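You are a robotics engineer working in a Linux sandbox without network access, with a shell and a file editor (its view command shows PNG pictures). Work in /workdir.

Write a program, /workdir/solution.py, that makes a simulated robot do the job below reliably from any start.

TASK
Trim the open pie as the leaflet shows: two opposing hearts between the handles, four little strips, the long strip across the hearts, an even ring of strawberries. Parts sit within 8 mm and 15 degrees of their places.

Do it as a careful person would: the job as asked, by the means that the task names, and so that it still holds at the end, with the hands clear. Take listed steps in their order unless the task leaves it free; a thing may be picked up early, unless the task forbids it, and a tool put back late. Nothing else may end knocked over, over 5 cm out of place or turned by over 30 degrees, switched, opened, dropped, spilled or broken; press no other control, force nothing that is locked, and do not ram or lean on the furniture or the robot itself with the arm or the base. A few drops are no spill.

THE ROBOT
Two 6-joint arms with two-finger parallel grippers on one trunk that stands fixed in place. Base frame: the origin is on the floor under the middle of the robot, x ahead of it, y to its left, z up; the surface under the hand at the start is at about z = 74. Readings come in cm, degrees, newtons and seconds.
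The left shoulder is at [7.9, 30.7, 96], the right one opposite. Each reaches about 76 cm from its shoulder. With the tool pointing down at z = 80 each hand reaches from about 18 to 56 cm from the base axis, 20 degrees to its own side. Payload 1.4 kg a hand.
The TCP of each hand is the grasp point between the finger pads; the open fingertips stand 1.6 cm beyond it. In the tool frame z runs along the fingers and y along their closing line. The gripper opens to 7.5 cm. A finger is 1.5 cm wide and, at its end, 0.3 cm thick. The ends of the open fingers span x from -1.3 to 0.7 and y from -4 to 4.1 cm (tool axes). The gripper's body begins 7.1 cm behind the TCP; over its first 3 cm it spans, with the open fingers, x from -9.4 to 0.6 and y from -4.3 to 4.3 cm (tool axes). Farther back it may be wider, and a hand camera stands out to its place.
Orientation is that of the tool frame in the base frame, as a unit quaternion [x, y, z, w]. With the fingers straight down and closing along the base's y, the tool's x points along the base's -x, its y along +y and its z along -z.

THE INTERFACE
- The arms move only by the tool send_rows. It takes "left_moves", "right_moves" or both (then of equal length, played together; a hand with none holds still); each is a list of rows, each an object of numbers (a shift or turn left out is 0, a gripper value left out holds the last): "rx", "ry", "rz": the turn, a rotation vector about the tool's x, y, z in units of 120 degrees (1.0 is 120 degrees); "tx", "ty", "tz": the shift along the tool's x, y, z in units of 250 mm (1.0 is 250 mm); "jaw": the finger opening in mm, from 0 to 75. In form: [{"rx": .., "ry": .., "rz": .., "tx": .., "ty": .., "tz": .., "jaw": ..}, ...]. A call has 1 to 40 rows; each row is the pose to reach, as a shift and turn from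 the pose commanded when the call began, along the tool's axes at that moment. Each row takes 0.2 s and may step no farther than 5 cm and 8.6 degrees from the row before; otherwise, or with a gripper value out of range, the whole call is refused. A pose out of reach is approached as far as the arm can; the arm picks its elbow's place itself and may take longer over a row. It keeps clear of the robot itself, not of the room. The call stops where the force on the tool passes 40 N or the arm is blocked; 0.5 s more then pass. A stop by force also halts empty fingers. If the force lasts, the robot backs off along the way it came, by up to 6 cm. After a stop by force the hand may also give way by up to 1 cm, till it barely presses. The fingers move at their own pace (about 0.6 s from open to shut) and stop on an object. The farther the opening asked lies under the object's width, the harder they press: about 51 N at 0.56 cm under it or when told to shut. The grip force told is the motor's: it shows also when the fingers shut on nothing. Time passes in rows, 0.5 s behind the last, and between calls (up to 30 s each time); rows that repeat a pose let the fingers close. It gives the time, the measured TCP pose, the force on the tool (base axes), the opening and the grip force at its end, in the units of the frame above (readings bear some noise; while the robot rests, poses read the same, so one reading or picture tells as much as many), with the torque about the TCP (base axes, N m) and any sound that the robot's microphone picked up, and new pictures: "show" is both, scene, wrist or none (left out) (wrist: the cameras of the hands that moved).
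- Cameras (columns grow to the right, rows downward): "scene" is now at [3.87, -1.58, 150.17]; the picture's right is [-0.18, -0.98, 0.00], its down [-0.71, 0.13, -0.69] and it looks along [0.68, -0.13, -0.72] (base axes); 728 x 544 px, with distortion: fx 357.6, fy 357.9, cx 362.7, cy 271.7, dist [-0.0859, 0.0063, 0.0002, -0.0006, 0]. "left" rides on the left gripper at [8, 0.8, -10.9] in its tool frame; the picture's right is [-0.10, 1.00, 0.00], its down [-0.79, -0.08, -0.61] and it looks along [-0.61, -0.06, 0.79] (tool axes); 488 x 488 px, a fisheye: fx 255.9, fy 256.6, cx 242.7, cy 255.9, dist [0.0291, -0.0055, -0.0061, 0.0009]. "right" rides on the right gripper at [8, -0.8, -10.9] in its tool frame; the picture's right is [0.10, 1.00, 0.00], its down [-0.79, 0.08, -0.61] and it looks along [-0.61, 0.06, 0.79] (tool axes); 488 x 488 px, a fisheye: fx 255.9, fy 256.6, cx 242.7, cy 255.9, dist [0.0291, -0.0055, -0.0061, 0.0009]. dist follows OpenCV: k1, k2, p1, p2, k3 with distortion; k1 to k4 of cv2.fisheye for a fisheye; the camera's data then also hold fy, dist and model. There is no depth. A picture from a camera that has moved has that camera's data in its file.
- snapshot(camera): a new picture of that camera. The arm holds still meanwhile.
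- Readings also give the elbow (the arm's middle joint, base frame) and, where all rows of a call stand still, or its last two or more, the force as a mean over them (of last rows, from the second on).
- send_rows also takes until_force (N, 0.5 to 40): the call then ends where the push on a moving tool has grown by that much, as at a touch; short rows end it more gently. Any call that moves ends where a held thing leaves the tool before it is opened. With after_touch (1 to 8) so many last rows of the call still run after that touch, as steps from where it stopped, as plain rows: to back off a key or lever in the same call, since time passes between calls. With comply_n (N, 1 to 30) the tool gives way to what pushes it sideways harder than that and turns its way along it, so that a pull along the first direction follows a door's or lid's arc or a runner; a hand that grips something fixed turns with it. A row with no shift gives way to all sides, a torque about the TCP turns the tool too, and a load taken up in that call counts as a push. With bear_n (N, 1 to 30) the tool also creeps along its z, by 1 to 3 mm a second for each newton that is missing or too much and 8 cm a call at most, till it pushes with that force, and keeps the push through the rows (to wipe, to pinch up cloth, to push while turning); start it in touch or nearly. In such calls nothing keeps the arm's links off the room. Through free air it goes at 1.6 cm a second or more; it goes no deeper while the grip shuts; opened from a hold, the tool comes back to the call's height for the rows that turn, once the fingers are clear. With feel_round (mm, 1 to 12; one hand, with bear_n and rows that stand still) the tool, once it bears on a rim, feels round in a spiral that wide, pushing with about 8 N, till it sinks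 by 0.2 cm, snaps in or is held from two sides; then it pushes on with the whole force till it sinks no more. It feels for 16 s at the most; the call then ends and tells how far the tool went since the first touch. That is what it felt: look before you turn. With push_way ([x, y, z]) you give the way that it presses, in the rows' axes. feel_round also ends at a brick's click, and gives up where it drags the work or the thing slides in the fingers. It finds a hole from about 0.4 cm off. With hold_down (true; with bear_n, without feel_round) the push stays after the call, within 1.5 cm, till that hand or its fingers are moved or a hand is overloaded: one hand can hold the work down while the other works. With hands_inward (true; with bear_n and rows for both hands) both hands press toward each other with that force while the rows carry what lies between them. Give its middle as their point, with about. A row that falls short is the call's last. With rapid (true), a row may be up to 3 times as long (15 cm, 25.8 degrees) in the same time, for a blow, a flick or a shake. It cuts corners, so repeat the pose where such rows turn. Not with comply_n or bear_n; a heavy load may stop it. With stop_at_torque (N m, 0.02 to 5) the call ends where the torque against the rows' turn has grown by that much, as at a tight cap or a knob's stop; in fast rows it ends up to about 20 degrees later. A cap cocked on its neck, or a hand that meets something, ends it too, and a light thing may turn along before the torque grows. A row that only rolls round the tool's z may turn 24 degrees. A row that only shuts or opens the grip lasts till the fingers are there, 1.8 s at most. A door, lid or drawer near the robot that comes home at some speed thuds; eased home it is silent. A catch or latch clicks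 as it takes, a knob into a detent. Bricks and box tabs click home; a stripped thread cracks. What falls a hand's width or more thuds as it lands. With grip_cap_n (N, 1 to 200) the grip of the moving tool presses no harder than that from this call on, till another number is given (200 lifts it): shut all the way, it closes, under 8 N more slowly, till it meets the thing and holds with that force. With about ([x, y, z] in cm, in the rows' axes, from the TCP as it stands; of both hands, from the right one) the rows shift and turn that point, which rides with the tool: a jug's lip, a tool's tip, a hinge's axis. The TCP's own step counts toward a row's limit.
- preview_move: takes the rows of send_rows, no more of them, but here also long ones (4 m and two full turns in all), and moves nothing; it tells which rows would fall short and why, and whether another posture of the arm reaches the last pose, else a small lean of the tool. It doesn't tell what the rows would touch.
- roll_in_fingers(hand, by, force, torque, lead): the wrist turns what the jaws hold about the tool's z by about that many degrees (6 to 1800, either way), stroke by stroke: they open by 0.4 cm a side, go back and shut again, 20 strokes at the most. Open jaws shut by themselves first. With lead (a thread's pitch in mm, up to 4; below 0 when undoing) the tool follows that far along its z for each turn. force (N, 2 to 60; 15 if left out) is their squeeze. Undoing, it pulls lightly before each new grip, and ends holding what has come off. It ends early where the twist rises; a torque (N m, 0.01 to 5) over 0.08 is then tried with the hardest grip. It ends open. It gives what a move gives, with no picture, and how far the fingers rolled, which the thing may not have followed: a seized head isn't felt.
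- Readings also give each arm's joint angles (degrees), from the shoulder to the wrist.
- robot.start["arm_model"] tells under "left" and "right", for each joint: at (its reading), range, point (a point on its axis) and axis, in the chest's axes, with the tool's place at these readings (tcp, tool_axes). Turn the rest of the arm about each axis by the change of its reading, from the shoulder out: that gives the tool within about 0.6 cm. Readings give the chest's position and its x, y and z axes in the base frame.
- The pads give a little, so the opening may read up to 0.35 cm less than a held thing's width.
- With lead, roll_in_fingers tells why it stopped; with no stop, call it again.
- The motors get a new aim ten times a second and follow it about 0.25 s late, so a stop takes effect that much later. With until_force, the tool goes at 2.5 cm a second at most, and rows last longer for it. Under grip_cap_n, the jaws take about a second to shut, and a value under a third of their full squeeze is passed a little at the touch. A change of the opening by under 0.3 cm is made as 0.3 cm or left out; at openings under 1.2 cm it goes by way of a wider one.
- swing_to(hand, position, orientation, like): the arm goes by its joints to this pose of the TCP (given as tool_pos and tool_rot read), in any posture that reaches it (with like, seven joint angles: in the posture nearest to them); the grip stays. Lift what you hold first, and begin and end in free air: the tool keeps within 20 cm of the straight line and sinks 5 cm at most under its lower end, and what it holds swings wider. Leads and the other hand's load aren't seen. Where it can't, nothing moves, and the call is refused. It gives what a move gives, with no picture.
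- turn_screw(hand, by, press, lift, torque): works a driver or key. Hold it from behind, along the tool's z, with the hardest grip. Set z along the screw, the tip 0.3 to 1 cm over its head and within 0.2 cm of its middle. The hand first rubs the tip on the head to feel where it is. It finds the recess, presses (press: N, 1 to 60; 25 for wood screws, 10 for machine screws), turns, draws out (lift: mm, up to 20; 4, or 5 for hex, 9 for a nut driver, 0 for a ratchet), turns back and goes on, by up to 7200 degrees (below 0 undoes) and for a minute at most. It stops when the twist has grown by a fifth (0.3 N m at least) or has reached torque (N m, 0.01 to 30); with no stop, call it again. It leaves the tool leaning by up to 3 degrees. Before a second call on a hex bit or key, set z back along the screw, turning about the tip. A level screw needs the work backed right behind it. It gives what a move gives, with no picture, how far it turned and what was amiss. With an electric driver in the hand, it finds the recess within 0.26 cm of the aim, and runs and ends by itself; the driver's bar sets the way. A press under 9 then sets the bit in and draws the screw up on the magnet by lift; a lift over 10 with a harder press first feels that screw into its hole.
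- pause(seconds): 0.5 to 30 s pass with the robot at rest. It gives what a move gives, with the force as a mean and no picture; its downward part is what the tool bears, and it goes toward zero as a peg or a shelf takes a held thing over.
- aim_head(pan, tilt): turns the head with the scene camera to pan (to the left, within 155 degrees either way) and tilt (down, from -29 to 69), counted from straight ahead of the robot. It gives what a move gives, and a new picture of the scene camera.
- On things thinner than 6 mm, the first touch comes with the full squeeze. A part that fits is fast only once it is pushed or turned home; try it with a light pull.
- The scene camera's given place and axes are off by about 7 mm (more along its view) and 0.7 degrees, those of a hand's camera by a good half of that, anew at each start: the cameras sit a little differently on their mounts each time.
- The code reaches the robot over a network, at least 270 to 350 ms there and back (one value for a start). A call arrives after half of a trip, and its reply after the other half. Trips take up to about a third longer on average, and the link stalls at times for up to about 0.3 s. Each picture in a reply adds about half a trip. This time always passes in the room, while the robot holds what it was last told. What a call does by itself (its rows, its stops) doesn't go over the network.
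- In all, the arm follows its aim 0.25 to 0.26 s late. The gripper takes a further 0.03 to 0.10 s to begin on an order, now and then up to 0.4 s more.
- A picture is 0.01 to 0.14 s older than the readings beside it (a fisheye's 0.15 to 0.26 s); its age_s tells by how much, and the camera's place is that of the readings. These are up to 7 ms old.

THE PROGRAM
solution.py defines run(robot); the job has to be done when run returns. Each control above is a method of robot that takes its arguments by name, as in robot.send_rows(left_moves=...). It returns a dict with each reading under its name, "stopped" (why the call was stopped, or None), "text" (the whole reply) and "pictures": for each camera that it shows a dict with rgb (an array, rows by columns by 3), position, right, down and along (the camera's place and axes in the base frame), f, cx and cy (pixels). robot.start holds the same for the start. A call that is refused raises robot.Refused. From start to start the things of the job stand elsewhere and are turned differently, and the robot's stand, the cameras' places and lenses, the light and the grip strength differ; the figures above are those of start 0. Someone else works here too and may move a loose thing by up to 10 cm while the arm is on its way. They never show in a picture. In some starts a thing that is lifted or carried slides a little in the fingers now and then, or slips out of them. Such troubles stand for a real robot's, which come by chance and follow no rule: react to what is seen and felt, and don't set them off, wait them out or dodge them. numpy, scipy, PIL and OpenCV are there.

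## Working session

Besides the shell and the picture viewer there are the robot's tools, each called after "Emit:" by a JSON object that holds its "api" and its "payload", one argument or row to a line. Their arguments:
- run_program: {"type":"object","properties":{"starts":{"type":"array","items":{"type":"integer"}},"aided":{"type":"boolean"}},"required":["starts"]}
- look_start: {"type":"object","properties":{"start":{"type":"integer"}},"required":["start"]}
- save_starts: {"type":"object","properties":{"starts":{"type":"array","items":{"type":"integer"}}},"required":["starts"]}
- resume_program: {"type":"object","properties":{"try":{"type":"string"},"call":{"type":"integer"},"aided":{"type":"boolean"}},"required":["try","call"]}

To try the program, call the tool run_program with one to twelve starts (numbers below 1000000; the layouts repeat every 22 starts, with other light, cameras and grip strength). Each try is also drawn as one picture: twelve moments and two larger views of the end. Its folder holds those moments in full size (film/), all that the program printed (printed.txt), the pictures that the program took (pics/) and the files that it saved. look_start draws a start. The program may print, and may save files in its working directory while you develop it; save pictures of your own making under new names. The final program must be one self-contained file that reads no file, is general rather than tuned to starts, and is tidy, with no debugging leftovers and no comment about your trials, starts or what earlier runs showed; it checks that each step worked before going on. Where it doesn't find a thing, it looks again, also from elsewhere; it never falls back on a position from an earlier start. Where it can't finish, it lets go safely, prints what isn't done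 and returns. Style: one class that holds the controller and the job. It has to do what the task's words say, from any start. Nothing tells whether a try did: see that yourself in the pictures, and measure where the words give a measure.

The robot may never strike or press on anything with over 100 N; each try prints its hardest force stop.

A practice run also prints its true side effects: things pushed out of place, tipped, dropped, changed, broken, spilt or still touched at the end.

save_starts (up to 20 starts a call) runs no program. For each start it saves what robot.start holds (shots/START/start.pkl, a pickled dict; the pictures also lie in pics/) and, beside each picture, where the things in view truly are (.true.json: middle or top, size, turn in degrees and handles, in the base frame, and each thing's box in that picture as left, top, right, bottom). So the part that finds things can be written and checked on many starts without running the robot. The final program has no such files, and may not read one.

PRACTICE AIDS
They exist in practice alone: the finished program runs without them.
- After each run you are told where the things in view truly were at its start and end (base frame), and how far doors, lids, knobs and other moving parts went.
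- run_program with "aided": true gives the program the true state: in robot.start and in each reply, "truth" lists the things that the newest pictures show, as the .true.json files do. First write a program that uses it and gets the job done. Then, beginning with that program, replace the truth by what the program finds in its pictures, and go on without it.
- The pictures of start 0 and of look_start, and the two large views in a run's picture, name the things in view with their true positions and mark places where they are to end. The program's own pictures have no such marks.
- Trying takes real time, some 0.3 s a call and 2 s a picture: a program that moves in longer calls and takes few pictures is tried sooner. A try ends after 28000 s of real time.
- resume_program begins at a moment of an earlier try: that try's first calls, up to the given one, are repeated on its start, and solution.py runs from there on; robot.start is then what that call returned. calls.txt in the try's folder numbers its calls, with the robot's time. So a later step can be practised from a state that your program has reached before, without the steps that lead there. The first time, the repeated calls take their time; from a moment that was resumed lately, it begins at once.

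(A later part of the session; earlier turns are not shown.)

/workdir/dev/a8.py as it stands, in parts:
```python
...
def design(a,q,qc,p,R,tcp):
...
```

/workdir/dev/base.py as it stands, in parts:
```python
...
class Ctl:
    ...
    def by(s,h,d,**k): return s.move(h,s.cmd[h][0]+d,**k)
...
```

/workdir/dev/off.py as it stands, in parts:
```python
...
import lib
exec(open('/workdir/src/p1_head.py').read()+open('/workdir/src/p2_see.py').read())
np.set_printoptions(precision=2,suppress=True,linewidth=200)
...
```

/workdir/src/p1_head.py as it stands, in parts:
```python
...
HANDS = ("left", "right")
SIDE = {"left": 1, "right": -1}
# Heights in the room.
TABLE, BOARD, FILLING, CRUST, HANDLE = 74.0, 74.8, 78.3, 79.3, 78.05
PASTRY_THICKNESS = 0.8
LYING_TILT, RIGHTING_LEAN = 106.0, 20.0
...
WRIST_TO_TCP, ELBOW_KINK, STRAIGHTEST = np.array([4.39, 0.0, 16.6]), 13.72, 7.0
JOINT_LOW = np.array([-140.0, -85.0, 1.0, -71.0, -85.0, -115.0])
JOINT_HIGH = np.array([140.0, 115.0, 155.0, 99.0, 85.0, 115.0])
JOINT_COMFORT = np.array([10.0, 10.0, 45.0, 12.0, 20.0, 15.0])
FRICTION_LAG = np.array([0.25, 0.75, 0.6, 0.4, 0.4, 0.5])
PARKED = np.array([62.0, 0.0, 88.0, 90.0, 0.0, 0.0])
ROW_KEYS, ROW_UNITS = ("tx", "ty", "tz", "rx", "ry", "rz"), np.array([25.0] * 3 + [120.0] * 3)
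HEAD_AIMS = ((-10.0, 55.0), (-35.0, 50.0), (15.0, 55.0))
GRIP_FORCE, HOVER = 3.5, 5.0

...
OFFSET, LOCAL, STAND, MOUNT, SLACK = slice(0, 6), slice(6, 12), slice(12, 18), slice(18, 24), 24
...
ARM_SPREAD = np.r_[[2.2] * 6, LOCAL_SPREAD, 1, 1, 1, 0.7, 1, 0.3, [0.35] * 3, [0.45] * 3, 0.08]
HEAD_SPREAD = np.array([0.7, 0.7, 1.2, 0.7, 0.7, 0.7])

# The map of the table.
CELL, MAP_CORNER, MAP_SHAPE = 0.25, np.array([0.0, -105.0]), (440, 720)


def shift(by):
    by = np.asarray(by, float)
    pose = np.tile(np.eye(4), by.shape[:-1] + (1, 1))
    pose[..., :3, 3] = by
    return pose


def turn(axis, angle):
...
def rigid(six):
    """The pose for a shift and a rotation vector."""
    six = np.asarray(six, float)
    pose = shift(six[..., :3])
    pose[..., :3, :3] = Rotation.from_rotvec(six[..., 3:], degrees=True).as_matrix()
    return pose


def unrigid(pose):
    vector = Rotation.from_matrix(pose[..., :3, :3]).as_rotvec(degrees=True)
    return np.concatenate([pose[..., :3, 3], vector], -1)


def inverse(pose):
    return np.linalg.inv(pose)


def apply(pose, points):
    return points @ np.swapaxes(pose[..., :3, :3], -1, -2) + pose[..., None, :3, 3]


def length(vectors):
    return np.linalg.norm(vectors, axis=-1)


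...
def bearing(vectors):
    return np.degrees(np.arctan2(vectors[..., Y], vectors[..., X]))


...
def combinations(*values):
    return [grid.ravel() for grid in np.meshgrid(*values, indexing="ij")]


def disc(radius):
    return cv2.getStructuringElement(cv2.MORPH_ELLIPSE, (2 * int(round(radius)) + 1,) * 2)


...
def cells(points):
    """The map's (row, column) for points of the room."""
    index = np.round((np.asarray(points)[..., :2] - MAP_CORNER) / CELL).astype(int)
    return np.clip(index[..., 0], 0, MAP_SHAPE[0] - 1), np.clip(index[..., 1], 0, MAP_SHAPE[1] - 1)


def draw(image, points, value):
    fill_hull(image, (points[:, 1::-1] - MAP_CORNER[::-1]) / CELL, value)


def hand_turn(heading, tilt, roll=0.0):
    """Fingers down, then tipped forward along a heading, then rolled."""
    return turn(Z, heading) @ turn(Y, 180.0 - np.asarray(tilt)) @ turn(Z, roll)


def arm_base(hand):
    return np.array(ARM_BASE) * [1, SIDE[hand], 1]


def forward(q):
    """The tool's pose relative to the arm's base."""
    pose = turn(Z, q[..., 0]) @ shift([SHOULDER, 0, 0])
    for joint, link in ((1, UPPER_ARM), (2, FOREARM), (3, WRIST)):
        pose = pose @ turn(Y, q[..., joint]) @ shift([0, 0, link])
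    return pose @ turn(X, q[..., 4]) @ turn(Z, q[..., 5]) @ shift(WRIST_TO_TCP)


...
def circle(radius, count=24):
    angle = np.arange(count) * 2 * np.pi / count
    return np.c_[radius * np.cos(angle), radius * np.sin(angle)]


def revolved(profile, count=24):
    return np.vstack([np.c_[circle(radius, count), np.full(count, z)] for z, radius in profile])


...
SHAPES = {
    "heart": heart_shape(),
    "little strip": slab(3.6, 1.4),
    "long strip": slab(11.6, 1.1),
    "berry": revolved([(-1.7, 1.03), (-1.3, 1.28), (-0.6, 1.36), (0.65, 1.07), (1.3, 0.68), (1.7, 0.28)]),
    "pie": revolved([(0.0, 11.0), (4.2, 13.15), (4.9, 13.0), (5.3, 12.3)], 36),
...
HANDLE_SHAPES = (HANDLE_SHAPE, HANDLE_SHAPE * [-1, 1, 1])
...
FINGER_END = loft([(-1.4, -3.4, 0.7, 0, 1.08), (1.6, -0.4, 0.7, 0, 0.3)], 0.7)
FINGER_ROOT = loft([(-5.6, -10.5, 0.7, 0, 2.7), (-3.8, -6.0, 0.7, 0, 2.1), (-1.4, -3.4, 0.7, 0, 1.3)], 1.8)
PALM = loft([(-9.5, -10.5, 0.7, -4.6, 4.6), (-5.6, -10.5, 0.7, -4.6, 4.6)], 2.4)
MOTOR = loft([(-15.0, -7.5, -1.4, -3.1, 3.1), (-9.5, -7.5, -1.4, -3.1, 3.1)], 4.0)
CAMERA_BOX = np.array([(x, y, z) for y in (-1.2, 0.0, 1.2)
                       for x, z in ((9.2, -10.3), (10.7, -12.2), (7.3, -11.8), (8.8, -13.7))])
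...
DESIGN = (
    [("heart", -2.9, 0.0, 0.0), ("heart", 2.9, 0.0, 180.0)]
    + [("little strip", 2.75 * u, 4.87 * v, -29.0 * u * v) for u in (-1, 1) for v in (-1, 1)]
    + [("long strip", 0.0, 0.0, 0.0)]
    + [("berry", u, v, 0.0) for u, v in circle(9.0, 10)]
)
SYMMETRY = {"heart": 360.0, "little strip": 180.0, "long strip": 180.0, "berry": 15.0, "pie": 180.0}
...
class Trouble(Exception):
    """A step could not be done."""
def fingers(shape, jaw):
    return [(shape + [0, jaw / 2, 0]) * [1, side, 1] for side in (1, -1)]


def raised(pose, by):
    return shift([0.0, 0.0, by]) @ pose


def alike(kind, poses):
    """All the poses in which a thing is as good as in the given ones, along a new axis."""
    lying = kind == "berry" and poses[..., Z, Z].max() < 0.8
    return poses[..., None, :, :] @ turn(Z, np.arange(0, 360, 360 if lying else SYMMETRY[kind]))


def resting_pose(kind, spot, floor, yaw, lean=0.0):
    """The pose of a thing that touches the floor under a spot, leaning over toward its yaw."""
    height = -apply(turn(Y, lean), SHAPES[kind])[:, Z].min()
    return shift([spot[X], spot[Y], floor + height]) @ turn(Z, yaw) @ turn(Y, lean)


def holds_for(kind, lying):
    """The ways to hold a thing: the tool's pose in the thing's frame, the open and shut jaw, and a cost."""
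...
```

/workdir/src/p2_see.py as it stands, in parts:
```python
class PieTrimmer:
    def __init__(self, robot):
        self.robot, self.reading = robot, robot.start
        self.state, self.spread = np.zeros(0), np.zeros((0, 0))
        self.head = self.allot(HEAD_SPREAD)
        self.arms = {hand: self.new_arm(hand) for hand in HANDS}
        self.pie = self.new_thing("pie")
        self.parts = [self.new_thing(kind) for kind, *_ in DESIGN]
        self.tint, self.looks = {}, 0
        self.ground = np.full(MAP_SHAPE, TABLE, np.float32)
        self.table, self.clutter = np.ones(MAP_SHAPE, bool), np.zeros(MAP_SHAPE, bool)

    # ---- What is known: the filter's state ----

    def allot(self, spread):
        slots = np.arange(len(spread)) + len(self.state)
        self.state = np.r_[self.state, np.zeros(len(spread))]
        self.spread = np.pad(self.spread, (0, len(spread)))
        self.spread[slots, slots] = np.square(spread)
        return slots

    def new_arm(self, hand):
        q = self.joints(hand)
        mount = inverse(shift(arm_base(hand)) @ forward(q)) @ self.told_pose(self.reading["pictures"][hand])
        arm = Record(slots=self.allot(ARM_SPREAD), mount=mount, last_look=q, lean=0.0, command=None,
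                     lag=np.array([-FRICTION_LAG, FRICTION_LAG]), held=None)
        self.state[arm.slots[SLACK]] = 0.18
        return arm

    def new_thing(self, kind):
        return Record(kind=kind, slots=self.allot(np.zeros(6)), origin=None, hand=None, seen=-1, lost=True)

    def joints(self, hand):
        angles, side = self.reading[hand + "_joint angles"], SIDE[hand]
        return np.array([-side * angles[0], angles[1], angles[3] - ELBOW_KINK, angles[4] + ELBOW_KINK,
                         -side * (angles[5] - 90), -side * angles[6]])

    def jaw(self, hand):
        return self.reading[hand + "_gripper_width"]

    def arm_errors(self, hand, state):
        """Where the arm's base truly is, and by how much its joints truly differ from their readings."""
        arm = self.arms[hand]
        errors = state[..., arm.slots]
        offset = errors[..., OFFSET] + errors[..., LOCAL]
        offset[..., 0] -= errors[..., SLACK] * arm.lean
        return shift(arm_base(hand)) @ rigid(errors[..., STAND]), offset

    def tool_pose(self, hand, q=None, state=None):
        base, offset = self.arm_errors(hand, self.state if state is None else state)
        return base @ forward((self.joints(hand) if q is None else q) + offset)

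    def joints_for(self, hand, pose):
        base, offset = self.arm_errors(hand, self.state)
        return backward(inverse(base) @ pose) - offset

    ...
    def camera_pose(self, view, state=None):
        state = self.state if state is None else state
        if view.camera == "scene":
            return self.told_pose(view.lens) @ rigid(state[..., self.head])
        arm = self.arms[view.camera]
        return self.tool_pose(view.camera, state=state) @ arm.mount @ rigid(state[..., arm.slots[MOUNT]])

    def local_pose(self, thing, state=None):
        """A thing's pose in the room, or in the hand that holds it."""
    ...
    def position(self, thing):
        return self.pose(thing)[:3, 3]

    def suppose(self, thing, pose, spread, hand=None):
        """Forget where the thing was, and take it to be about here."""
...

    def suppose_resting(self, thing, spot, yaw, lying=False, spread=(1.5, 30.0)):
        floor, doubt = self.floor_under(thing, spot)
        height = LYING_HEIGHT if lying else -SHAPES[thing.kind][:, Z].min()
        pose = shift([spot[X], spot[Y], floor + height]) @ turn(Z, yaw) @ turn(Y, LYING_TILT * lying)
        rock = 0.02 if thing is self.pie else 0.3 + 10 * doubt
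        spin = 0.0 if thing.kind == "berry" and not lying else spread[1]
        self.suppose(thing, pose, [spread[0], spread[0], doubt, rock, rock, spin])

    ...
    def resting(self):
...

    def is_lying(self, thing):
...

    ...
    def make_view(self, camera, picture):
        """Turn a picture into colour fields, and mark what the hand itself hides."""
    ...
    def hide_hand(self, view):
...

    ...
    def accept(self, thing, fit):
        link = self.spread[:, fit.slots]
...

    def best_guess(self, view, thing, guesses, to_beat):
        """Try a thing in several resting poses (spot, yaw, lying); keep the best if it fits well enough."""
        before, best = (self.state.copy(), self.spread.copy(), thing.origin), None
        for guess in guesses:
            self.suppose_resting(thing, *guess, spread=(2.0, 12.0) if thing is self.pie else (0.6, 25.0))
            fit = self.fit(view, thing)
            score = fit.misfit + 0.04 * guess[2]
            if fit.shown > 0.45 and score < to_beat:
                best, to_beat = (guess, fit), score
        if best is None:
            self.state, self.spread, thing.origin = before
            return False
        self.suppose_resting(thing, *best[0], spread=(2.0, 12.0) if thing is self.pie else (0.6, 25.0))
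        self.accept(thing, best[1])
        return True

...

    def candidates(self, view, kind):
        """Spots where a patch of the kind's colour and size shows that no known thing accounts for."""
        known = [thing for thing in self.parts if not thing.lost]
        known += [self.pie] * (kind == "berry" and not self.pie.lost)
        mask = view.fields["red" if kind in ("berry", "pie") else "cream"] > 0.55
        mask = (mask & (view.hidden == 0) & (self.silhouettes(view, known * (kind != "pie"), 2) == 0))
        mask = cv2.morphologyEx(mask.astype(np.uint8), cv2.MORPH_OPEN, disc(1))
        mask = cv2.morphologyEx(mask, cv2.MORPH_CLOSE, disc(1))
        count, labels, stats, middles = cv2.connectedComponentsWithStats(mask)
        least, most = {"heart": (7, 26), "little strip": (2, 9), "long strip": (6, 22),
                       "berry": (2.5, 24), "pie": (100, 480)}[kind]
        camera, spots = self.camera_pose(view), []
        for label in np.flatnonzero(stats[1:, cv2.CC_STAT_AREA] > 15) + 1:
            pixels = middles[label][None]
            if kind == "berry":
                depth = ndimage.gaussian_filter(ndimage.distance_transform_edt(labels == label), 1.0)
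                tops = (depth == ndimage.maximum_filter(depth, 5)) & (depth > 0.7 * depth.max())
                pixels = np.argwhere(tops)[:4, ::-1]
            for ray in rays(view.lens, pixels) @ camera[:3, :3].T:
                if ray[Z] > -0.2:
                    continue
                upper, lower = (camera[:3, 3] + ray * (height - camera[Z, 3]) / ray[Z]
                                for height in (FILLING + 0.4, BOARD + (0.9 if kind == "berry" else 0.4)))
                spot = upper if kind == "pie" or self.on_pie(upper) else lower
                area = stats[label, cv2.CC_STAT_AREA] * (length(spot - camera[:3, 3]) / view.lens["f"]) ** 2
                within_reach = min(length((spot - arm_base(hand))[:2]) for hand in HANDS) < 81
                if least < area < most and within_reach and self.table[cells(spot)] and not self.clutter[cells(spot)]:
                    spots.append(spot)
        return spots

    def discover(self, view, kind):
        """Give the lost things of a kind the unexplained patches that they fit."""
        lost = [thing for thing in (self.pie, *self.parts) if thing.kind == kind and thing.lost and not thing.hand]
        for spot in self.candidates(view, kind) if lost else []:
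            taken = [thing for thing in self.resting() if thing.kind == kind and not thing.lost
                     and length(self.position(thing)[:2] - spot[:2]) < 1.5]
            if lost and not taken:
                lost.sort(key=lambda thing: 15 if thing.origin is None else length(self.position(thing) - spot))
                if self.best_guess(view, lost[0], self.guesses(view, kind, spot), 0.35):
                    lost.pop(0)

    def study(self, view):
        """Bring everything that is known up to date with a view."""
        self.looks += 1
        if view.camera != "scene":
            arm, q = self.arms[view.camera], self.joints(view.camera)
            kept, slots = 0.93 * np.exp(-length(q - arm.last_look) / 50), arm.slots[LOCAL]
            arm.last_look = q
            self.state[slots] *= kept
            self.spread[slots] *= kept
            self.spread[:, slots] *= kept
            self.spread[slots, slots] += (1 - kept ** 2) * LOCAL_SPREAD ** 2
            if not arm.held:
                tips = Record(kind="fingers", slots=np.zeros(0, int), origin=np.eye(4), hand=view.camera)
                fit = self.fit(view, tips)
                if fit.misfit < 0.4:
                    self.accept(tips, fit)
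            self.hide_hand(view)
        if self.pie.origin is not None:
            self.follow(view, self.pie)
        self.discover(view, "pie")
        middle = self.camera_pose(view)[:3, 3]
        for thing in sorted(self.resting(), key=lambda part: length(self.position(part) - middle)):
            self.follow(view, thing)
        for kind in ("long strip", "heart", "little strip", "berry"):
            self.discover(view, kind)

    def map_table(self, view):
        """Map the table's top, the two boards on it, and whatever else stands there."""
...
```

```bash
cd /workdir/src && python - <<'EOF'
p=open('p2_see.py').read()
p=p.replace('''        arm = Record(slots=self.allot(ARM_SPREAD), mount=mount, last_look=q, lean=0.0, command=None,
                     lag=np.array([-FRICTION_LAG, FRICTION_LAG]), held=None)
        self.state[arm.slots[SLACK]] = 0.18
''','''        arm = Record(slots=self.allot(ARM_SPREAD), mount=mount, last_look=q, lean=0.0, command=q, in_step=False,
                     lag=FRICTION_LAG.copy(), sag=np.zeros(6), parked=False, held=None)
        self.state[arm.slots[SLACK]] = BACKLASH
''')
p=p.replace("origin=None, hand=None, seen=-1, lost=True)","origin=None, hand=None, seen=-1, lost=True,\n                      place=None, setbacks=0)")
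p=p.replace('''        height = LYING_HEIGHT if lying else -SHAPES[thing.kind][:, Z].min()
        pose = shift([spot[X], spot[Y], floor + height]) @ turn(Z, yaw) @ turn(Y, LYING_TILT * lying)
''','''        pose = resting_pose(thing.kind, spot, floor, yaw, LYING_TILT * lying)
''')
a=p.index("    def best_guess(");b=p.index("    def candidates(")
p=p[:a]+'''    def try_guess(self, view, thing, guess):
        self.suppose_resting(thing, *guess, spread=(2.0, 12.0) if thing is self.pie else (0.6, 25.0))
        return self.fit(view, thing)

    def best_guess(self, view, thing, spot):
        """The resting pose (spot, yaw, lying) near a spot in which a thing fits a view best, and its misfit."""
        if thing.kind == "berry":
            guesses = [(spot, 0.0, False)] + [(spot, yaw, True) for yaw in range(0, 360, 45)]
        else:
            count = {"heart": 10, "little strip": 5, "long strip": 12, "pie": 12}[thing.kind]
            guesses = [(spot, yaw, False) for yaw in np.arange(count) * SYMMETRY[thing.kind] / count]
        before, scores = (self.state.copy(), self.spread.copy(), thing.origin), []
        for guess in guesses:
            fit = self.try_guess(view, thing, guess)
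            scores.append(fit.misfit + 0.04 * guess[2] + (fit.shown < 0.45))
        self.state, self.spread, thing.origin = before
        return Record(guess=guesses[np.argmin(scores)], misfit=min(scores))

    def adopt(self, view, thing, guess):
        before = None if thing.origin is None else self.pose(thing)
        fit = self.try_guess(view, thing, guess)
        if fit.gain is not None:
            self.accept(thing, fit)
        if thing is self.pie and before is not None:
            self.take_along(before)

    def take_along(self, before):
        """The pie has moved from this pose, and with it all that lies on it."""
        after = min(alike("pie", self.pose(self.pie)), key=lambda pose: -pose[:3, X] @ before[:3, X])
        self.pie.origin = self.pie.origin @ inverse(self.pose(self.pie)) @ after
        for part in self.resting():
            if length(self.position(part)[:2] - before[:2, 3]) < 12.0:
                self.suppose(part, after @ inverse(before) @ self.pose(part), [0.3, 0.3, 0.08, 1.0, 1.0, 2.0])

    def follow(self, view, thing):
        """Check a thing at the place where it is believed to be."""
        fit = self.fit(view, thing)
        good = fit.shown > 0.3 and fit.misfit < 0.4 and fit.surprise < 25
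        near = length(self.position(thing) - self.camera_pose(view)[:3, 3]) < 36
        if near and fit.shown > 0.6 and (not good or thing.kind == "berry" and fit.misfit > 0.12):
            best = self.best_guess(view, thing, self.position(thing))
            if best.misfit < (0.6 * fit.misfit if good else 0.3) and not self.is_taken(thing, best.guess[0]):
                return self.adopt(view, thing, best.guess)
        if good:
            self.accept(thing, fit)
        elif fit.shown > 0.6 and (near or view.camera == "scene"):
            thing.lost = True

    def follow_held(self, view, hand):
        """See how the thing sits in the fingers; it may have slid."""
        held = self.arms[hand].held
        for spread, misfit in ((SEATED, 0.25), (SLID, 0.3)):
            self.suppose(held.thing, held.seat, spread, hand)
            fit = self.fit(view, held.thing)
            if fit.misfit < misfit and fit.surprise < 12:
                self.accept(held.thing, fit)
                held.seat = self.local_pose(held.thing) if spread is SLID else held.seat
                return
        self.suppose(held.thing, held.seat, SEATED, hand)

    def is_taken(self, thing, spot):
        return any(other is not thing and other.kind == thing.kind and not other.lost
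                   and length(self.position(other)[:2] - spot[:2]) < 1.5 for other in self.resting())

'''+p[b:]
a=p.index("    def discover(");b=p.index("    def study(")
p=p[:a]+'''    def discover(self, view, kind):
        """Give the lost things of a kind the unexplained patches that fit best."""
        lost = [thing for thing in (self.pie, *self.parts) if thing.kind == kind and thing.lost and not thing.hand]
        finds = [self.best_guess(view, lost[0], spot) for spot in (self.candidates(view, kind) if lost else [])]
        for find in sorted(finds, key=lambda find: find.misfit):
            spot = find.guess[0]
            lost.sort(key=lambda thing: 15 if thing.origin is None else length(self.position(thing) - spot))
            if lost and find.misfit < 0.35 and not self.is_taken(lost[0], spot):
                self.adopt(view, lost.pop(0), find.guess)

'''+p[b:]
p=p.replace('''            self.hide_hand(view)
        if self.pie''','''            self.hide_hand(view)
            if arm.held:
                self.follow_held(view, view.camera)
        if self.pie''')
open('p2_see.py','w').write(p)
p=open('p1_head.py').read()
p=p.replace("FRICTION_LAG = np.array([0.25, 0.75, 0.6, 0.4, 0.4, 0.5])","FRICTION_LAG, BACKLASH = np.array([0.25, 0.75, 0.6, 0.4, 0.4, 0.5]), 0.18")
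p=p.replace('''HEAD_SPREAD = np.array([0.7, 0.7, 1.2, 0.7, 0.7, 0.7])
''','''HEAD_SPREAD = np.array([0.7, 0.7, 1.2, 0.7, 0.7, 0.7])
SEATED, SLID = (0.15, 0.06, 0.12, 1.0, 2.0, 1.5), (0.6, 0.1, 0.6, 4.0, 15.0, 4.0)
''')
open('p1_head.py','w').write(p)
EOF
cat > p3_move.py <<'EOF'

    # ---- Moving ----

    def call(self, control, **arguments):
        """Use one of the robot's controls, and keep its readings."""
        before = {hand: self.joints(hand)[0] for hand in HANDS}
        self.reading = getattr(self.robot, control)(**arguments)
        for hand, arm in self.arms.items():
            arm.lean = np.clip(arm.lean + (self.joints(hand)[0] - before[hand]) / BACKLASH, -1, 1)

    def swing(self, hand, q):
        """Go by the robot's own means. After that it is known which pose the next rows count from."""
        pose = shift(arm_base(hand)) @ forward(q)
        self.call("swing_to", hand=hand, position=pose[:3, 3].tolist(),
                  orientation=Rotation.from_matrix(pose[:3, :3]).as_quat().tolist())
        self.arms[hand].command, self.arms[hand].in_step = q, not self.reading["stopped"]

    def with_lead(self, hand, path, loaded):
        """What to ask of the joints so that they follow a path in spite of friction, and their last ways."""
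        arm = self.arms[hand]
        path = np.vstack([path[0], path[0], path, path[-1], path[-1]])
        steps = np.diff(path, axis=0)
        ways = np.sign(steps) * (abs(steps) > 0.002) * (np.ptp(path, axis=0) > 0.08) * (not loaded)
        ways[:2] = ways[2]
        lead, last, asked = arm.command - path[0], np.zeros(6), []
        for q, way in zip(path[1:], ways):
            last = np.where(way == 0, last, way)
            lead = lead + np.clip(arm.sag + last * arm.lag - lead, -0.6, 0.6) * (last != 0)
            asked.append(q + lead)
        return np.array(asked), last * (last * (path[-1] - path[len(path) // 2]) > 0.1)

    def send(self, paths, jaw=None, look=False, loaded=False, pace=1.0):
        """Lead the arms along paths of joint readings, easing in and out."""
        paths = {hand: np.vstack([self.joints(hand), path]) for hand, path in paths.items()}
        steps = np.array([unrigid(inverse(forward(path[:-1])) @ forward(path[1:])) for path in paths.values()])
        effort = np.maximum(length(steps[..., :3]) / 2.8, length(steps[..., 3:]) / 5.5).max(0) / pace
        run = np.r_[0, np.cumsum(effort + 1e-6)]
        legs = int(run[-1] / 18) + 1
        count = int(run[-1] / legs) + 4
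        speed = np.minimum(np.minimum(np.arange(count), np.arange(count)[::-1]) + 1, 4)
        for leg in range(legs):
            at = (leg + np.r_[0, np.cumsum(speed)] / speed.sum()) * run[-1] / legs
            moves, ways = {}, {}
            for hand, path in paths.items():
                arm = self.arms[hand]
                asked, ways[hand] = self.with_lead(hand, np.transpose([np.interp(at, run, q) for q in path.T]), loaded)
                rows = unrigid(inverse(forward(arm.command)) @ forward(asked)) / ROW_UNITS
                grip = {} if jaw is None else {"jaw": 10.0 * jaw}
                moves[hand + "_moves"] = [dict(zip(ROW_KEYS, row.tolist()), **grip) for row in rows]
                arm.command, arm.parked = asked[-1], False
            self.call("send_rows", **moves, show="wrist" if look and leg == legs - 1 else "none")
            for hand, way in ways.items():
                self.learn_friction(hand, way)
            if self.reading["stopped"]:
                for hand in paths:
                    self.arms[hand].command, self.arms[hand].in_step = self.joints(hand), False
                raise Trouble("the arm was stopped: " + str(self.reading["stopped"]))
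        for hand in paths if look else ():
            self.study(self.make_view(hand, self.reading["pictures"][hand]))

    def learn_friction(self, hand, way):
        arm, q = self.arms[hand], self.joints(hand)
        if q[2] > 20 and not self.reading["stopped"]:
            error = np.clip(arm.command - q - arm.sag - way * arm.lag, -0.5, 0.5) * (way != 0)
            arm.sag += 0.4 * error
            arm.lag = np.clip(arm.lag + 0.3 * error * way, 0.4 * FRICTION_LAG, 2.5 * FRICTION_LAG)

    def set_jaw(self, hand, jaw):
        rows = {hand + "_moves": [{"jaw": 10.0 * jaw}] * 3}
        self.call("send_rows", **rows, grip_cap_n=GRIP_FORCE, show="none")

    def line(self, hand, pose):
        """The joints' path for a straight move to a pose."""
        start, parts = self.tool_pose(hand), np.linspace(0, 1, 9)[1:, None]
        path = self.joints_for(hand, start @ rigid(parts * unrigid(inverse(start) @ pose)))
        swivel = path[-1, 0] - self.joints(hand)[0]
        path[:, 0] += parts[:, 0] * BACKLASH * (np.sign(swivel) - self.arms[hand].lean) * (abs(swivel) > 0.08)
        return np.clip(path, JOINT_LOW - 2, JOINT_HIGH + 2)

    def reach(self, hand, pose, **options):
        self.send({hand: self.line(hand, pose)}, pace=0.5, **options)

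    def settle(self, hand, pose, within):
        """Go straight to a pose, and make up for what the joints fall short by."""
        for _ in range(3):
            self.reach(hand, pose)
            if length(self.tool_pose(hand)[:3, 3] - pose[:3, 3]) < within:
                break

    def rise(self, hand, **options):
        self.reach(hand, raised(self.tool_pose(hand), HOVER), **options)

    def travel(self, hand, q, **options):
        """Go to other joint readings, in an arc that is high enough to clear what lies between."""
        arm = self.arms[hand]
        if not arm.in_step:
            self.swing(hand, self.joints(hand))
        points = np.vstack(hand_points(max(self.jaw(hand), options.get("jaw", 0.0))))
        if arm.held:
            points = np.vstack([points, apply(arm.held.seat, SHAPES[arm.held.thing.kind])])
        heights, parts = self.heights()[-1], np.linspace(0, 1, 25)[1:, None]
        straight = self.joints(hand) + parts * (q - self.joints(hand))
        arc = np.minimum(1.5 * np.sin(np.pi * parts), 1) * [0, -1, 0, 0, 0, 0]

        def risk(lift):
            room = clearance(apply(self.tool_pose(hand, straight + lift * arc), points), heights)
            return np.sum(np.maximum(2.0 - room, 0) ** 2) + 0.3 * lift

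        self.send({hand: straight + min((0, 2, 4, 7, 10, 14, 19, 25), key=risk) * arc}, **options)

    def park(self, hands=HANDS):
        for hand in hands:
            arm, q = self.arms[hand], PARKED * [SIDE[hand], 1, 1, 1, 1, 1]
            if self.looks == 0:
                self.swing(hand, q)
            elif not arm.parked:
                self.travel(hand, q)
            arm.parked = True

    def make_way_for(self, hand):
        self.park(other for other in HANDS if other != hand)

    # ---- Looking about ----

    def survey(self, pan, tilt):
        self.park()
        self.call("aim_head", pan=pan, tilt=tilt)
        self.spread[self.head, self.head] += (0.15 * HEAD_SPREAD) ** 2
        view = self.make_view("scene", self.reading["pictures"]["scene"])
        self.study(view)
        return view

    def look_at(self, hand, spot, twist=0.0):
        """Take a close picture of a spot from a safe height."""
        aside, tilt, distance = combinations([0, -20, 20, -45, 45], np.arange(-20, 55, 7), [10, 13, 16, 20, 25, 32, 40])
        heading = bearing(spot - arm_base(hand)) + twist + aside
        tools = shift(spot) @ hand_turn(heading, tilt) @ shift(np.c_[0 * tilt - 1.5, 0 * tilt, -distance])
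        costs = self.awkwardness(hand, tools) + distance / 8 + abs(aside) / 40
        costs[clearance(apply(tools, np.vstack(hand_points(4.0))), np.maximum(self.heights()[-1], CRUST)) < 4] = np.inf
        if np.isfinite(costs.min()):
            self.make_way_for(hand)
            self.travel(hand, self.joints_for(hand, tools[np.argmin(costs)]), jaw=5.0, look=True)

    def nearer_hand(self, spot):
        return min(HANDS, key=lambda hand: length(spot - arm_base(hand)))

    def search(self, kind):
        """Look for lost things: where they were last, then from the head, then all over the table."""
        def missing():
            return [thing for thing in (self.pie, *self.parts) if thing.kind == kind and thing.lost]

        for spot in [self.position(thing) for thing in missing() if thing.origin is not None][:2]:
            self.look_at(self.nearer_hand(spot), spot)
        for aim in HEAD_AIMS:
            if missing():
                self.survey(*aim)
        for y, x in zip(*combinations(np.arange(-60.0, 45.0, 20.0), [42.0, 62.0])):
            spot = np.array([x, y, BOARD])
            if missing() and self.table[cells(spot)]:
                self.look_at(self.nearer_hand(spot), spot)

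    def get_bearings(self):
        """Map the table, and let each hand's camera see the things from several sides to learn its errors."""
        self.park()
        self.call("aim_head", pan=HEAD_AIMS[0][0], tilt=HEAD_AIMS[0][1])
        view = self.make_view("scene", self.reading["pictures"]["scene"])
        self.map_table(view)
        self.study(view)
        if self.pie.lost:
            self.search("pie")
        if self.pie.lost:
            raise Trouble("the pie was not found")
        for hand in HANDS:
            spots = [self.position(self.pie) + [0, 0, FILLING - TABLE]]
            others = [self.position(part) for part in self.resting() if self.nearer_hand(self.position(part)) == hand]
            for twist in (0.0, 45.0, -45.0, 0.0, 30.0):
                self.look_at(hand, spots[-1], twist)
                spots.append(max(others + spots[:1], key=lambda spot: length(spot - np.array(spots)).min()))
        self.map_table(self.survey(*HEAD_AIMS[0]))
EOF
cat > p4_plan.py <<'EOF'

    # ---- Planning ----

    def heights(self, without=(), only=None):
        """Maps of how high things stand, each grown by one of the MARGINS."""
        heights = np.where(self.clutter, np.float32(CLUTTER), self.ground) if only is None else 0 * self.ground
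        if only is None and self.pie.origin is not None:
            pie = self.pose(self.pie)
            for shape, top in ((HANDLE_SHAPES[0], HANDLE), (HANDLE_SHAPES[1], HANDLE), (SHAPES["pie"], CRUST),
                               (revolved([(0.0, 11.4)], 48), CRUST - 0.4), (revolved([(0.0, 11.0)], 48), FILLING)):
                draw(heights, apply(pie, shape), top)
        parts = [part for part in (self.resting() if only is None else only) if part not in without and not part.lost]
        for points in sorted((apply(self.pose(part), SHAPES[part.kind]) for part in parts), key=lambda p: p[:, Z].max()):
            draw(heights, points, points[:, Z].max())
        return [cv2.dilate(heights, disc(margin / CELL)) for margin in MARGINS]

    def awkwardness(self, hand, tools):
        """A cost for each tool pose, from the joints' nearness to their ends; infinite if out of reach."""
        q = self.joints_for(hand, tools)
        room = np.minimum(q - JOINT_LOW, JOINT_HIGH - q)
        room[..., 2] = np.minimum(room[..., 2], q[..., 2] + self.arm_errors(hand, self.state)[1][2] - STRAIGHTEST - 0.1)
        tilt = np.degrees(np.arccos(np.clip(-tools[..., Z, Z], -1, 1)))
        costs = 1.5 * np.sum(np.maximum(1 - room / JOINT_COMFORT, 0) ** 2, -1) + (tilt / 45) ** 2
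        return np.where(room.min(-1) > 0, costs, np.inf)

    def pose_costs(self, hand, tools, jaw, maps):
        """How hard it is for the hand to come down to each of these poses; infinite where it can't."""
        costs = self.awkwardness(hand, tools)
        able = np.isfinite(costs)
        if able.any():
            ends, body = (apply(tools[able], points) for points in hand_points(jaw))
            blocked = (clearance(ends, maps[0]) < -0.1) | (clearance(body, maps[2]) < 0.25)
            tight = (0.7 * (clearance(ends, maps[1]) < -0.1) + 0.2 * (clearance(ends, maps[2]) < -0.1)
                     + np.maximum(1.5 - clearance(body, maps[2]), 0))
            above = self.awkwardness(hand, raised(tools[able], HOVER))
            costs[able] = np.where(blocked, np.inf, np.maximum(costs[able], above) + tight)
        return costs

    def hold_costs(self, hand, holds, poses, maps):
        """The cost of each hold for each of a thing's poses."""
        return np.array([hold.cost + self.pose_costs(hand, poses @ hold.tool, hold.jaw, maps) for hold in holds])

    def free_spots(self, thing, lean):
        """Poses in which a thing could be put down for a while: by spot, by turn, and all those alike."""
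        taken = self.heights(without=[thing])[0] > BOARD + 0.1
        edges = cv2.morphologyEx(self.ground, cv2.MORPH_GRADIENT, disc(1)) > 0
        room = CELL * ndimage.distance_transform_edt(self.table & ~taken & ~self.reserved)
        level = CELL * ndimage.distance_transform_edt(~edges)
        size = length(SHAPES[thing.kind][:, :2]).max()
        spots = np.c_[tuple(combinations(np.arange(31.0, 62.0, 3.5), np.arange(-58.0, 45.0, 3.5)))]
        spots = spots[(room[cells(spots)] > size + 2.8) & (level[cells(spots)] > size + 1.0)]
        spots = spots[np.argsort(length(spots - self.position(thing)[:2]))][::len(spots) // 60 + 1]
        yaws = np.arange(0, 360 if lean else SYMMETRY[thing.kind], 15.0)
        poses = np.array([resting_pose(thing.kind, spot, self.ground[cells(spot)], yaws, lean) for spot in spots])
        poses = poses.reshape(-1, 4, 4)
        return poses[:, None] if lean else alike(thing.kind, poses)

    def plan(self, thing, goals, relay=False):
        """The best move that brings a thing to one of the goals or, with relay, to a spot on the way there."""
        lying = thing.kind == "berry" and self.is_lying(thing)
        holds, maps = holds_for(thing.kind, lying), self.heights(without=[thing])
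        starts, ends = alike(thing.kind, self.pose(thing)), goals[None]
        take = {hand: self.hold_costs(hand, holds, starts, maps) for hand in HANDS}
        if relay:
            ends = self.free_spots(thing, LYING_TILT * lying)
        put = {hand: np.full((len(holds),) + ends.shape[:2], np.inf) for hand in HANDS}
        onward = np.full(len(ends), np.inf if relay else 0.0)
        for hand in HANDS if ends.size and goals.size else ():
            finish = self.hold_costs(hand, holds, goals, maps).min(1) if relay else np.full(len(holds), np.inf)
            useful = np.flatnonzero(np.isfinite(np.minimum(take[hand].min(1), finish)))
            if len(useful):
                put[hand][useful] = self.hold_costs(hand, [holds[k] for k in useful], ends, maps)
            onward = np.minimum(onward, (put[hand].min(2) + finish[:, None]).min(0) + RELAY_COST)
        best, carry = None, 0.015 * length(ends[..., :3, 3] - self.position(thing))
        for hand in HANDS if ends.size else ():
            costs = take[hand].min(1)[:, None, None] + put[hand] + onward[:, None] + carry
            k, end, like = np.unravel_index(np.argmin(costs), costs.shape)
            if np.isfinite(costs[k, end, like]) and (best is None or costs[k, end, like] < best.cost):
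                best = Record(thing=thing, hand=hand, hold=holds[k], start=starts[np.argmin(take[hand][k])],
                              goal=ends[end, like], cost=costs[k, end, like] + thing.setbacks)
        return best

    def best_move(self, things, goals_of):
        """The easiest move that brings one of the things to its goals, or nearer to them."""
        moves = [self.plan(thing, goals_of(thing)) for thing in things]
        cheapest = min((move.cost for move in moves if move), default=np.inf)
        for thing in sorted(things, key=lambda thing: thing.setbacks) if cheapest > RELAY_COST + 2 else ():
            moves.append(self.plan(thing, goals_of(thing), relay=True))
            if moves[-1]:
                break
        return min(filter(None, moves), key=lambda move: move.cost, default=None)

    def move_aside(self, things):
        """The easiest move that takes one of the things to a free spot."""
        def spots(thing):
            return self.free_spots(thing, LYING_TILT * (thing.kind == "berry" and self.is_lying(thing))).reshape(-1, 4, 4)

        moves = (self.plan(thing, spots(thing)) for thing in sorted(things, key=lambda thing: thing.setbacks))
        return next(filter(None, moves), None)
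EOF
cat > p5_job.py <<'EOF'

    # ---- Handling the parts ----

    def pick(self, move):
        """Take a thing in the planned hold, steering by the hand's camera."""
        hand, thing, hold = move.hand, move.thing, move.hold

        def target():
            pose = max(alike(thing.kind, self.pose(thing)), key=lambda pose: np.sum(pose[:3, :3] * move.start[:3, :3]))
            change = unrigid(inverse(move.start) @ pose)
            if thing.lost or length(change[:3]) > 1.5 or length(change[3:]) > 20:
                raise Trouble(f"a {thing.kind} is not where it was")
            return pose @ hold.tool

        self.make_way_for(hand)
        self.travel(hand, self.joints_for(hand, raised(target(), HOVER)), jaw=hold.jaw, look=True)
        seen_above = thing.seen == self.looks
        if not np.isfinite(self.pose_costs(hand, target()[None], hold.jaw - 0.3, self.heights([thing]))[0]):
            raise Trouble(f"there is no room to take a {thing.kind} this way")
        self.reach(hand, raised(target(), 3.0 if thing.kind == "berry" else 1.5), look=True)
        if not seen_above and thing.seen != self.looks:
            thing.lost = True
        self.settle(hand, raised(target(), 0.9), 0.2)
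        self.settle(hand, target(), 0.15)
        self.set_jaw(hand, 0.0)
        if not -0.6 < self.jaw(hand) - hold.width < 0.4:
            self.suppose(thing, self.pose(thing), [0.5, 0.5, 0.05, 0.3, 0.3, 10.0])
            self.set_jaw(hand, hold.jaw)
            raise Trouble(f"the fingers did not get a {thing.kind} properly")
        self.arms[hand].held = Record(thing=thing, seat=inverse(hold.tool), width=self.jaw(hand), jaw=hold.jaw)
        self.suppose(thing, inverse(hold.tool), SEATED, hand)
        thing.place = None
        self.rise(hand, look=True)

    def check_grip(self, hand):
        held = self.arms[hand].held
        if self.jaw(hand) < 0.5 * held.width:
            self.let_go(hand, spread=(1.5, 30.0))
            held.thing.lost = True
            raise Trouble(f"a {held.thing.kind} slipped out of the fingers")

    def let_go(self, hand, spread=(0.3, 5.0)):
        held = self.arms[hand].held
        pose, self.arms[hand].held = self.pose(held.thing), None
        self.suppose_resting(held.thing, pose[:3, 3], self.yaw(held.thing, pose),
                             held.thing.kind == "berry" and pose[Z, Z] < 0.8, spread)
        self.set_jaw(hand, min(max(held.jaw, self.jaw(hand) + 0.8), 7.5))

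    def put(self, hand, goal):
        """Set the held thing down in a pose, steering by the hand's camera. A pose on the pie rides with it."""
        held, pie, on_pie = self.arms[hand].held, self.pose(self.pie), self.on_pie(goal[:3, 3])

        def target():
            self.check_grip(hand)
            moved = self.pose(self.pie) @ inverse(pie) if on_pie else np.eye(4)
            if on_pie and (self.pie.lost or length(apply(moved, goal[None, :3, 3])[0] - goal[:3, 3]) > 2.0):
                raise Trouble("the pie is not where it was")
            return moved @ goal @ inverse(self.local_pose(held.thing))

        self.travel(hand, self.joints_for(hand, raised(target(), HOVER)), look=True)
        self.reach(hand, raised(target(), 1.5), look=True)
        self.settle(hand, raised(target(), 0.6), 0.12)
        self.reach(hand, target())
        if self.tool_pose(hand)[Z, 3] > target()[Z, 3] + 0.15:
            self.reach(hand, target())
        self.let_go(hand)
        self.rise(hand, look=True)

    def put_away(self, hand):
        """Set the held thing down on the easiest free spot."""
        held = self.arms[hand].held
        poses = self.free_spots(held.thing, LYING_TILT * (self.pose(held.thing)[Z, Z] < 0.3)).reshape(-1, 4, 4)
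        costs = self.pose_costs(hand, poses @ inverse(held.seat), held.jaw, self.heights())
        self.put(hand, poses[np.argmin(costs + 0.02 * length(poses[:, :3, 3] - self.position(held.thing)))])

    def recover(self, hand):
        """After trouble: get the hand up and empty."""
        for _ in range(3):
            try:
                if self.arms[hand].held:
                    self.check_grip(hand)
                tips = apply(self.tool_pose(hand), hand_points(self.jaw(hand))[0])
                if clearance(tips, self.heights()[0]) < HOVER - 1:
                    self.rise(hand, look=True)
                if self.arms[hand].held:
                    self.put_away(hand)
                return
            except (Trouble, self.robot.Refused) as trouble:
                print("Trouble:", trouble)

    def carry_out(self, move):
        try:
            self.pick(move)
            self.put(move.hand, move.goal)
        except (Trouble, self.robot.Refused) as trouble:
            print("Trouble:", trouble)
            move.thing.setbacks += 1
            self.recover(move.hand)

    # ---- Sliding the pie ----

    def pie_frame(self):
        """The pie's pose with y along its handles and x away from the robot."""
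        return max(self.pose(self.pie) @ turn(Z, np.array([90.0, 270.0])), key=lambda pose: pose[X, X])

    def hooks(self, distance):
        """Poses in the pie's frame in which the shut fingers stand ready at the handles to slide it that far."""
        frame, hooks, way = self.pie_frame(), {}, np.sign(distance)
        maps = self.heights(without=[part for part in self.parts if not self.is_on_pie(part)])
        inward, tilt = combinations(np.arange(0.0, 50.0, 8.0), np.arange(20.0, 56.0, 3.0))
        for hand in HANDS:
            tools = (shift([-way * (3.05 + HOOK_GAP), SIDE[hand] * 14.5, HANDLE - TABLE - 0.2])
                     @ hand_turn(-SIDE[hand] * inward, tilt) @ shift([-0.7, 0, 0.7] if way < 0 else [1.1, 0, -0.9]))
            costs = sum(self.awkwardness(hand, raised(frame @ shift([along, 0, 0]) @ tools, above))
                        for along in (0.0, distance + way * HOOK_GAP) for above in (0.0, HOVER))
            costs += (inward / 30) ** 2 + np.where(clearance(apply(frame @ tools, hand_points(0.0)[1]), maps[1]) < 0.5, np.inf, 0)
            if not np.isfinite(costs.min()):
                return None
            hooks[hand] = tools[np.argmin(costs)]
        return hooks

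    def is_on_pie(self, part):
        return part.origin is not None and self.on_pie(self.position(part))

    def swept(self, distance, hooks=None):
        """The points that the pie, and the hands that slide it, pass through."""
        points = [revolved([(0.0, 11.2), (1.6, 12.1), (3.2, 12.9)], 90), apply(turn(Z, 90), np.vstack(HANDLE_SHAPES))]
        points += [apply(hook, np.vstack(hand_points(0.0))) for hook in (hooks or {}).values()]
        along = np.linspace(0.2, 1.0, 30)[:, None] * [distance, 0, 0]
        starts = [apply(self.pie_frame(), hand) for hand in points[2:]]
        return np.vstack([apply(self.pie_frame() @ shift(along), np.vstack(points)).reshape(-1, 3), *starts])

    def in_the_way(self, distance, hooks):
        swept = self.swept(distance, hooks)
        return [part for part in self.resting() if not part.lost and not self.is_on_pie(part)
                and clearance(swept, self.heights(only=[part])[1]) < 0.3]

    def slide_pie(self, distance):
        """Slide the pie away from the robot by its handles, or toward it, with a finger at each."""
        hooks, way = self.hooks(distance), np.sign(distance)
        for hand in HANDS:
            self.travel(hand, self.joints_for(hand, raised(self.pie_frame() @ hooks[hand], HOVER)), jaw=3.0, look=True)
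            self.set_jaw(hand, 0.0)
        if self.pie.lost or self.in_the_way(distance, hooks):
            raise Trouble("the pie's way is not clear")
        for hand in HANDS:
            self.reach(hand, raised(self.pie_frame() @ hooks[hand], 2.5), look=True)
            self.settle(hand, self.pie_frame() @ hooks[hand], 0.2)
        frame, before, done, stalls = self.pie_frame(), self.pose(self.pie), 0.0, 0
        try:
            while done < abs(distance) + HOOK_GAP - 0.4 and stalls < 6:
                aim = shift([way * min(done + (1.2 if done < 2.5 else 2.0), abs(distance) + HOOK_GAP), 0, 0])
                self.send({hand: self.line(hand, frame @ aim @ hooks[hand]) for hand in HANDS}, loaded=True, pace=0.25)
                got = min(way * (inverse(frame) @ self.tool_pose(hand) - hooks[hand])[X, 3] for hand in HANDS)
                done, stalls = got, (stalls + 1) * (got < done + 0.4)
        finally:
            moved = frame @ shift([way * max(done - HOOK_GAP, 0.0), 0, 0]) @ inverse(frame)
            self.suppose(self.pie, moved @ before, [1.0, 1.0, 0.02, 0.02, 0.02, 5.0])
            self.take_along(before)
            for hand in HANDS:
                self.ease_off(hand, -way * frame[:3, X])
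                self.rise(hand)
        for hand in HANDS:
            self.reach(hand, raised(self.tool_pose(hand), 3.0), jaw=4.0, look=True)

    def ease_off(self, hand, direction):
        """Take the load off a hand that presses on something, and back away from it."""
        self.send({hand: [self.joints(hand) + 0.5 * (self.joints(hand) - self.arms[hand].command)]}, loaded=True)
        self.reach(hand, shift(HOOK_GAP * direction) @ self.tool_pose(hand))

    def pull_needed(self):
        """How far the pie should come so that both hands can work all over it, as far as the boards allow."""
        frame = self.pie_frame()
        boards = cv2.dilate(self.ground, disc(1.2 / CELL))
        for distance in np.arange(0.0, -28.0, -1.0):
            middle, further = apply(frame, np.array([[distance, 0, 0], [distance - 1, 0, 0]]))
            reaches = [length((middle - arm_base(hand))[:2]) for hand in HANDS]
            front = further[:2] + circle(11.0, 72)[20:53]
            if max(reaches) < 52 or further[X] < 41 or boards[cells(front)].max() > TABLE + 0.1:
                break
        return distance if distance < -3 and self.hooks(distance) else 0.0

    def fetch_pie(self):
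        """Bring the pie within easy reach, after clearing its way."""
        for _ in range(16):
            distance = self.pull_needed()
            if not distance:
                break
            hooks, lane = self.hooks(distance), np.zeros(MAP_SHAPE, np.uint8)
            draw(lane, self.swept(distance, hooks), 1)
            self.reserved, blockers = lane > 0, self.in_the_way(distance, hooks)
            try:
                if blockers:
                    move = self.move_aside(blockers)
                    if move is None:
                        break
                    self.carry_out(move)
                else:
                    self.slide_pie(distance)
            except (Trouble, self.robot.Refused) as trouble:
                print("Trouble:", trouble)
                for hand in HANDS:
                    self.recover(hand)
            if self.pie.lost:
                self.search("pie")
        self.reserved[:] = False

    # ---- The job ----

    def goals(self, index):
        """The poses that are right for a place of the design."""
        kind, along, across, yaw = DESIGN[index]
        pie = self.pose(self.pie)
        floor = FILLING + PASTRY_THICKNESS * (kind == "long strip")
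        return alike(kind, resting_pose(kind, (pie @ [along, across, 0, 1])[:2], floor, bearing(pie[:3, X]) + yaw))

    def miss(self, part, index):
        """How far a part is from a place: in cm, and in degrees."""
        errors = unrigid(inverse(self.goals(index)) @ self.pose(part))
        return length(errors[0, :3]), (90.0 * self.is_lying(part) if part.kind == "berry" else length(errors[:, 3:]).min())

    def open_places(self):
        """Match the parts that lie right with their places, and give the places that are left, in their order."""
        for part in self.resting():
            slack, part.place = 1.0 + 0.4 * (part.place is not None or part.setbacks > 2), None
            for index in (index for index, (kind, *_) in enumerate(DESIGN) if kind == part.kind and not part.lost):
                distance, angle = self.miss(part, index)
                if distance < 0.45 * slack and angle < 8.0 * slack:
                    part.place = index
        places = set(range(len(DESIGN))) - {part.place for part in self.parts}
        kinds = [kind for kind, *_ in DESIGN]
        return sorted(places, key=lambda index: (kinds.index(kinds[index]), -self.goals(index)[0, X, 3]))

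    def next_move(self, places):
        """The move that best serves the first of the open places, or another of its kind."""
        kind = DESIGN[places[0]][0]
        loose = [part for part in self.resting() if part.place is None and not part.lost]
        parts = [part for part in loose if part.kind == kind]
        strays = [part for part in loose if self.is_on_pie(part)]
        if any(part.kind != kind for part in strays):
            return self.move_aside(strays)
        parts = strays or parts
        standing = [part for part in parts if not self.is_lying(part)]
        places = [index for index in places if DESIGN[index][0] == kind]
        if strays:
            places.sort(key=lambda index: self.miss(strays[0], index)[0])
        for index in places[:3] if standing else ():
            move = self.best_move(standing, lambda part: self.goals(index))
            if move:
                return move
        lying = [part for part in parts if self.is_lying(part)]
        move = self.best_move(lying, lambda part: self.free_spots(part, RIGHTING_LEAN)[:, 0])
        neighbours = [other for other in loose if any(0 < length(self.position(other) - self.position(part)) < 8 for part in parts)]
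        return move or self.move_aside(neighbours)

    def trim(self):
        """Fill the open places one by one, until a last look finds them all filled."""
        checked, searches = False, 0
        for _ in range(70):
            places = self.open_places()
            move = self.next_move(places) if places and not self.pie.lost else None
            if move:
                self.carry_out(move)
                checked = False
            elif not places and not checked:
                self.inspect()
                checked = True
            elif places and searches < 6:
                self.search("pie" if self.pie.lost else DESIGN[places[0]][0])
                searches += 1
            else:
                break

    def inspect(self):
        middle = self.position(self.pie) + [0, 0, FILLING - TABLE]
        for twist in (-30.0, 30.0):
            self.look_at(self.nearer_hand(middle), middle, twist)

    def run(self):
        try:
            self.get_bearings()
            self.fetch_pie()
            self.trim()
        except (Trouble, self.robot.Refused) as trouble:
            print("Trouble:", trouble)
        for hand in HANDS:
            self.recover(hand)
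        self.park()
        left = range(len(DESIGN)) if self.pie.origin is None else self.open_places()
        print("Not done: " + ", ".join(DESIGN[index][0] for index in left) if left else "The pie is trimmed.")


def run(robot):
    PieTrimmer(robot).run()
EOF
python - <<'EOF'
p=open('/workdir/src/p1_head.py').read()
p=p.replace("TABLE, BOARD, FILLING, CRUST, HANDLE = 74.0, 74.8, 78.3, 79.3, 78.05","TABLE, BOARD, FILLING, CRUST, HANDLE, CLUTTER = 74.0, 74.8, 78.3, 79.3, 78.05, 90.0")
p=p.replace("GRIP_FORCE, HOVER = 3.5, 5.0","GRIP_FORCE, HOVER, HOOK_GAP, RELAY_COST = 3.5, 5.0, 1.0, 3.0")
p=p.replace("CELL, MAP_CORNER, MAP_SHAPE = 0.25, np.array([0.0, -105.0]), (440, 720)","CELL, MAP_CORNER, MAP_SHAPE = 0.25, np.array([0.0, -105.0]), (440, 720)\nMARGINS = (0.25, 0.75, 1.5)")
p=p.replace('''def raised(pose, by):''','''def hand_points(jaw):
    """Points on the fingers' ends, and on the rest of the hand."""
    return np.vstack(fingers(FINGER_END, jaw)), np.vstack([*fingers(FINGER_ROOT, jaw), PALM, MOTOR, CAMERA_BOX])


def clearance(points, heights):
    return np.min(points[..., Z] - heights[cells(points)], -1)


def raised(pose, by):''')
open('/workdir/src/p1_head.py','w').write(p)
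p=open('/workdir/src/p2_see.py').read()
p=p.replace("        self.table, self.clutter = np.ones(MAP_SHAPE, bool), np.zeros(MAP_SHAPE, bool)\n","        self.table, self.clutter = np.ones(MAP_SHAPE, bool), np.zeros(MAP_SHAPE, bool)\n        self.reserved = np.zeros(MAP_SHAPE, bool)\n")
open('/workdir/src/p2_see.py','w').write(p)
exec(open('/workdir/src/p1_head.py').read())
print([len(x) for x in (FINGER_END,FINGER_ROOT,PALM,MOTOR,CAMERA_BOX)])
EOF
```

```text
[70, 50, 54, 24, 12]
```

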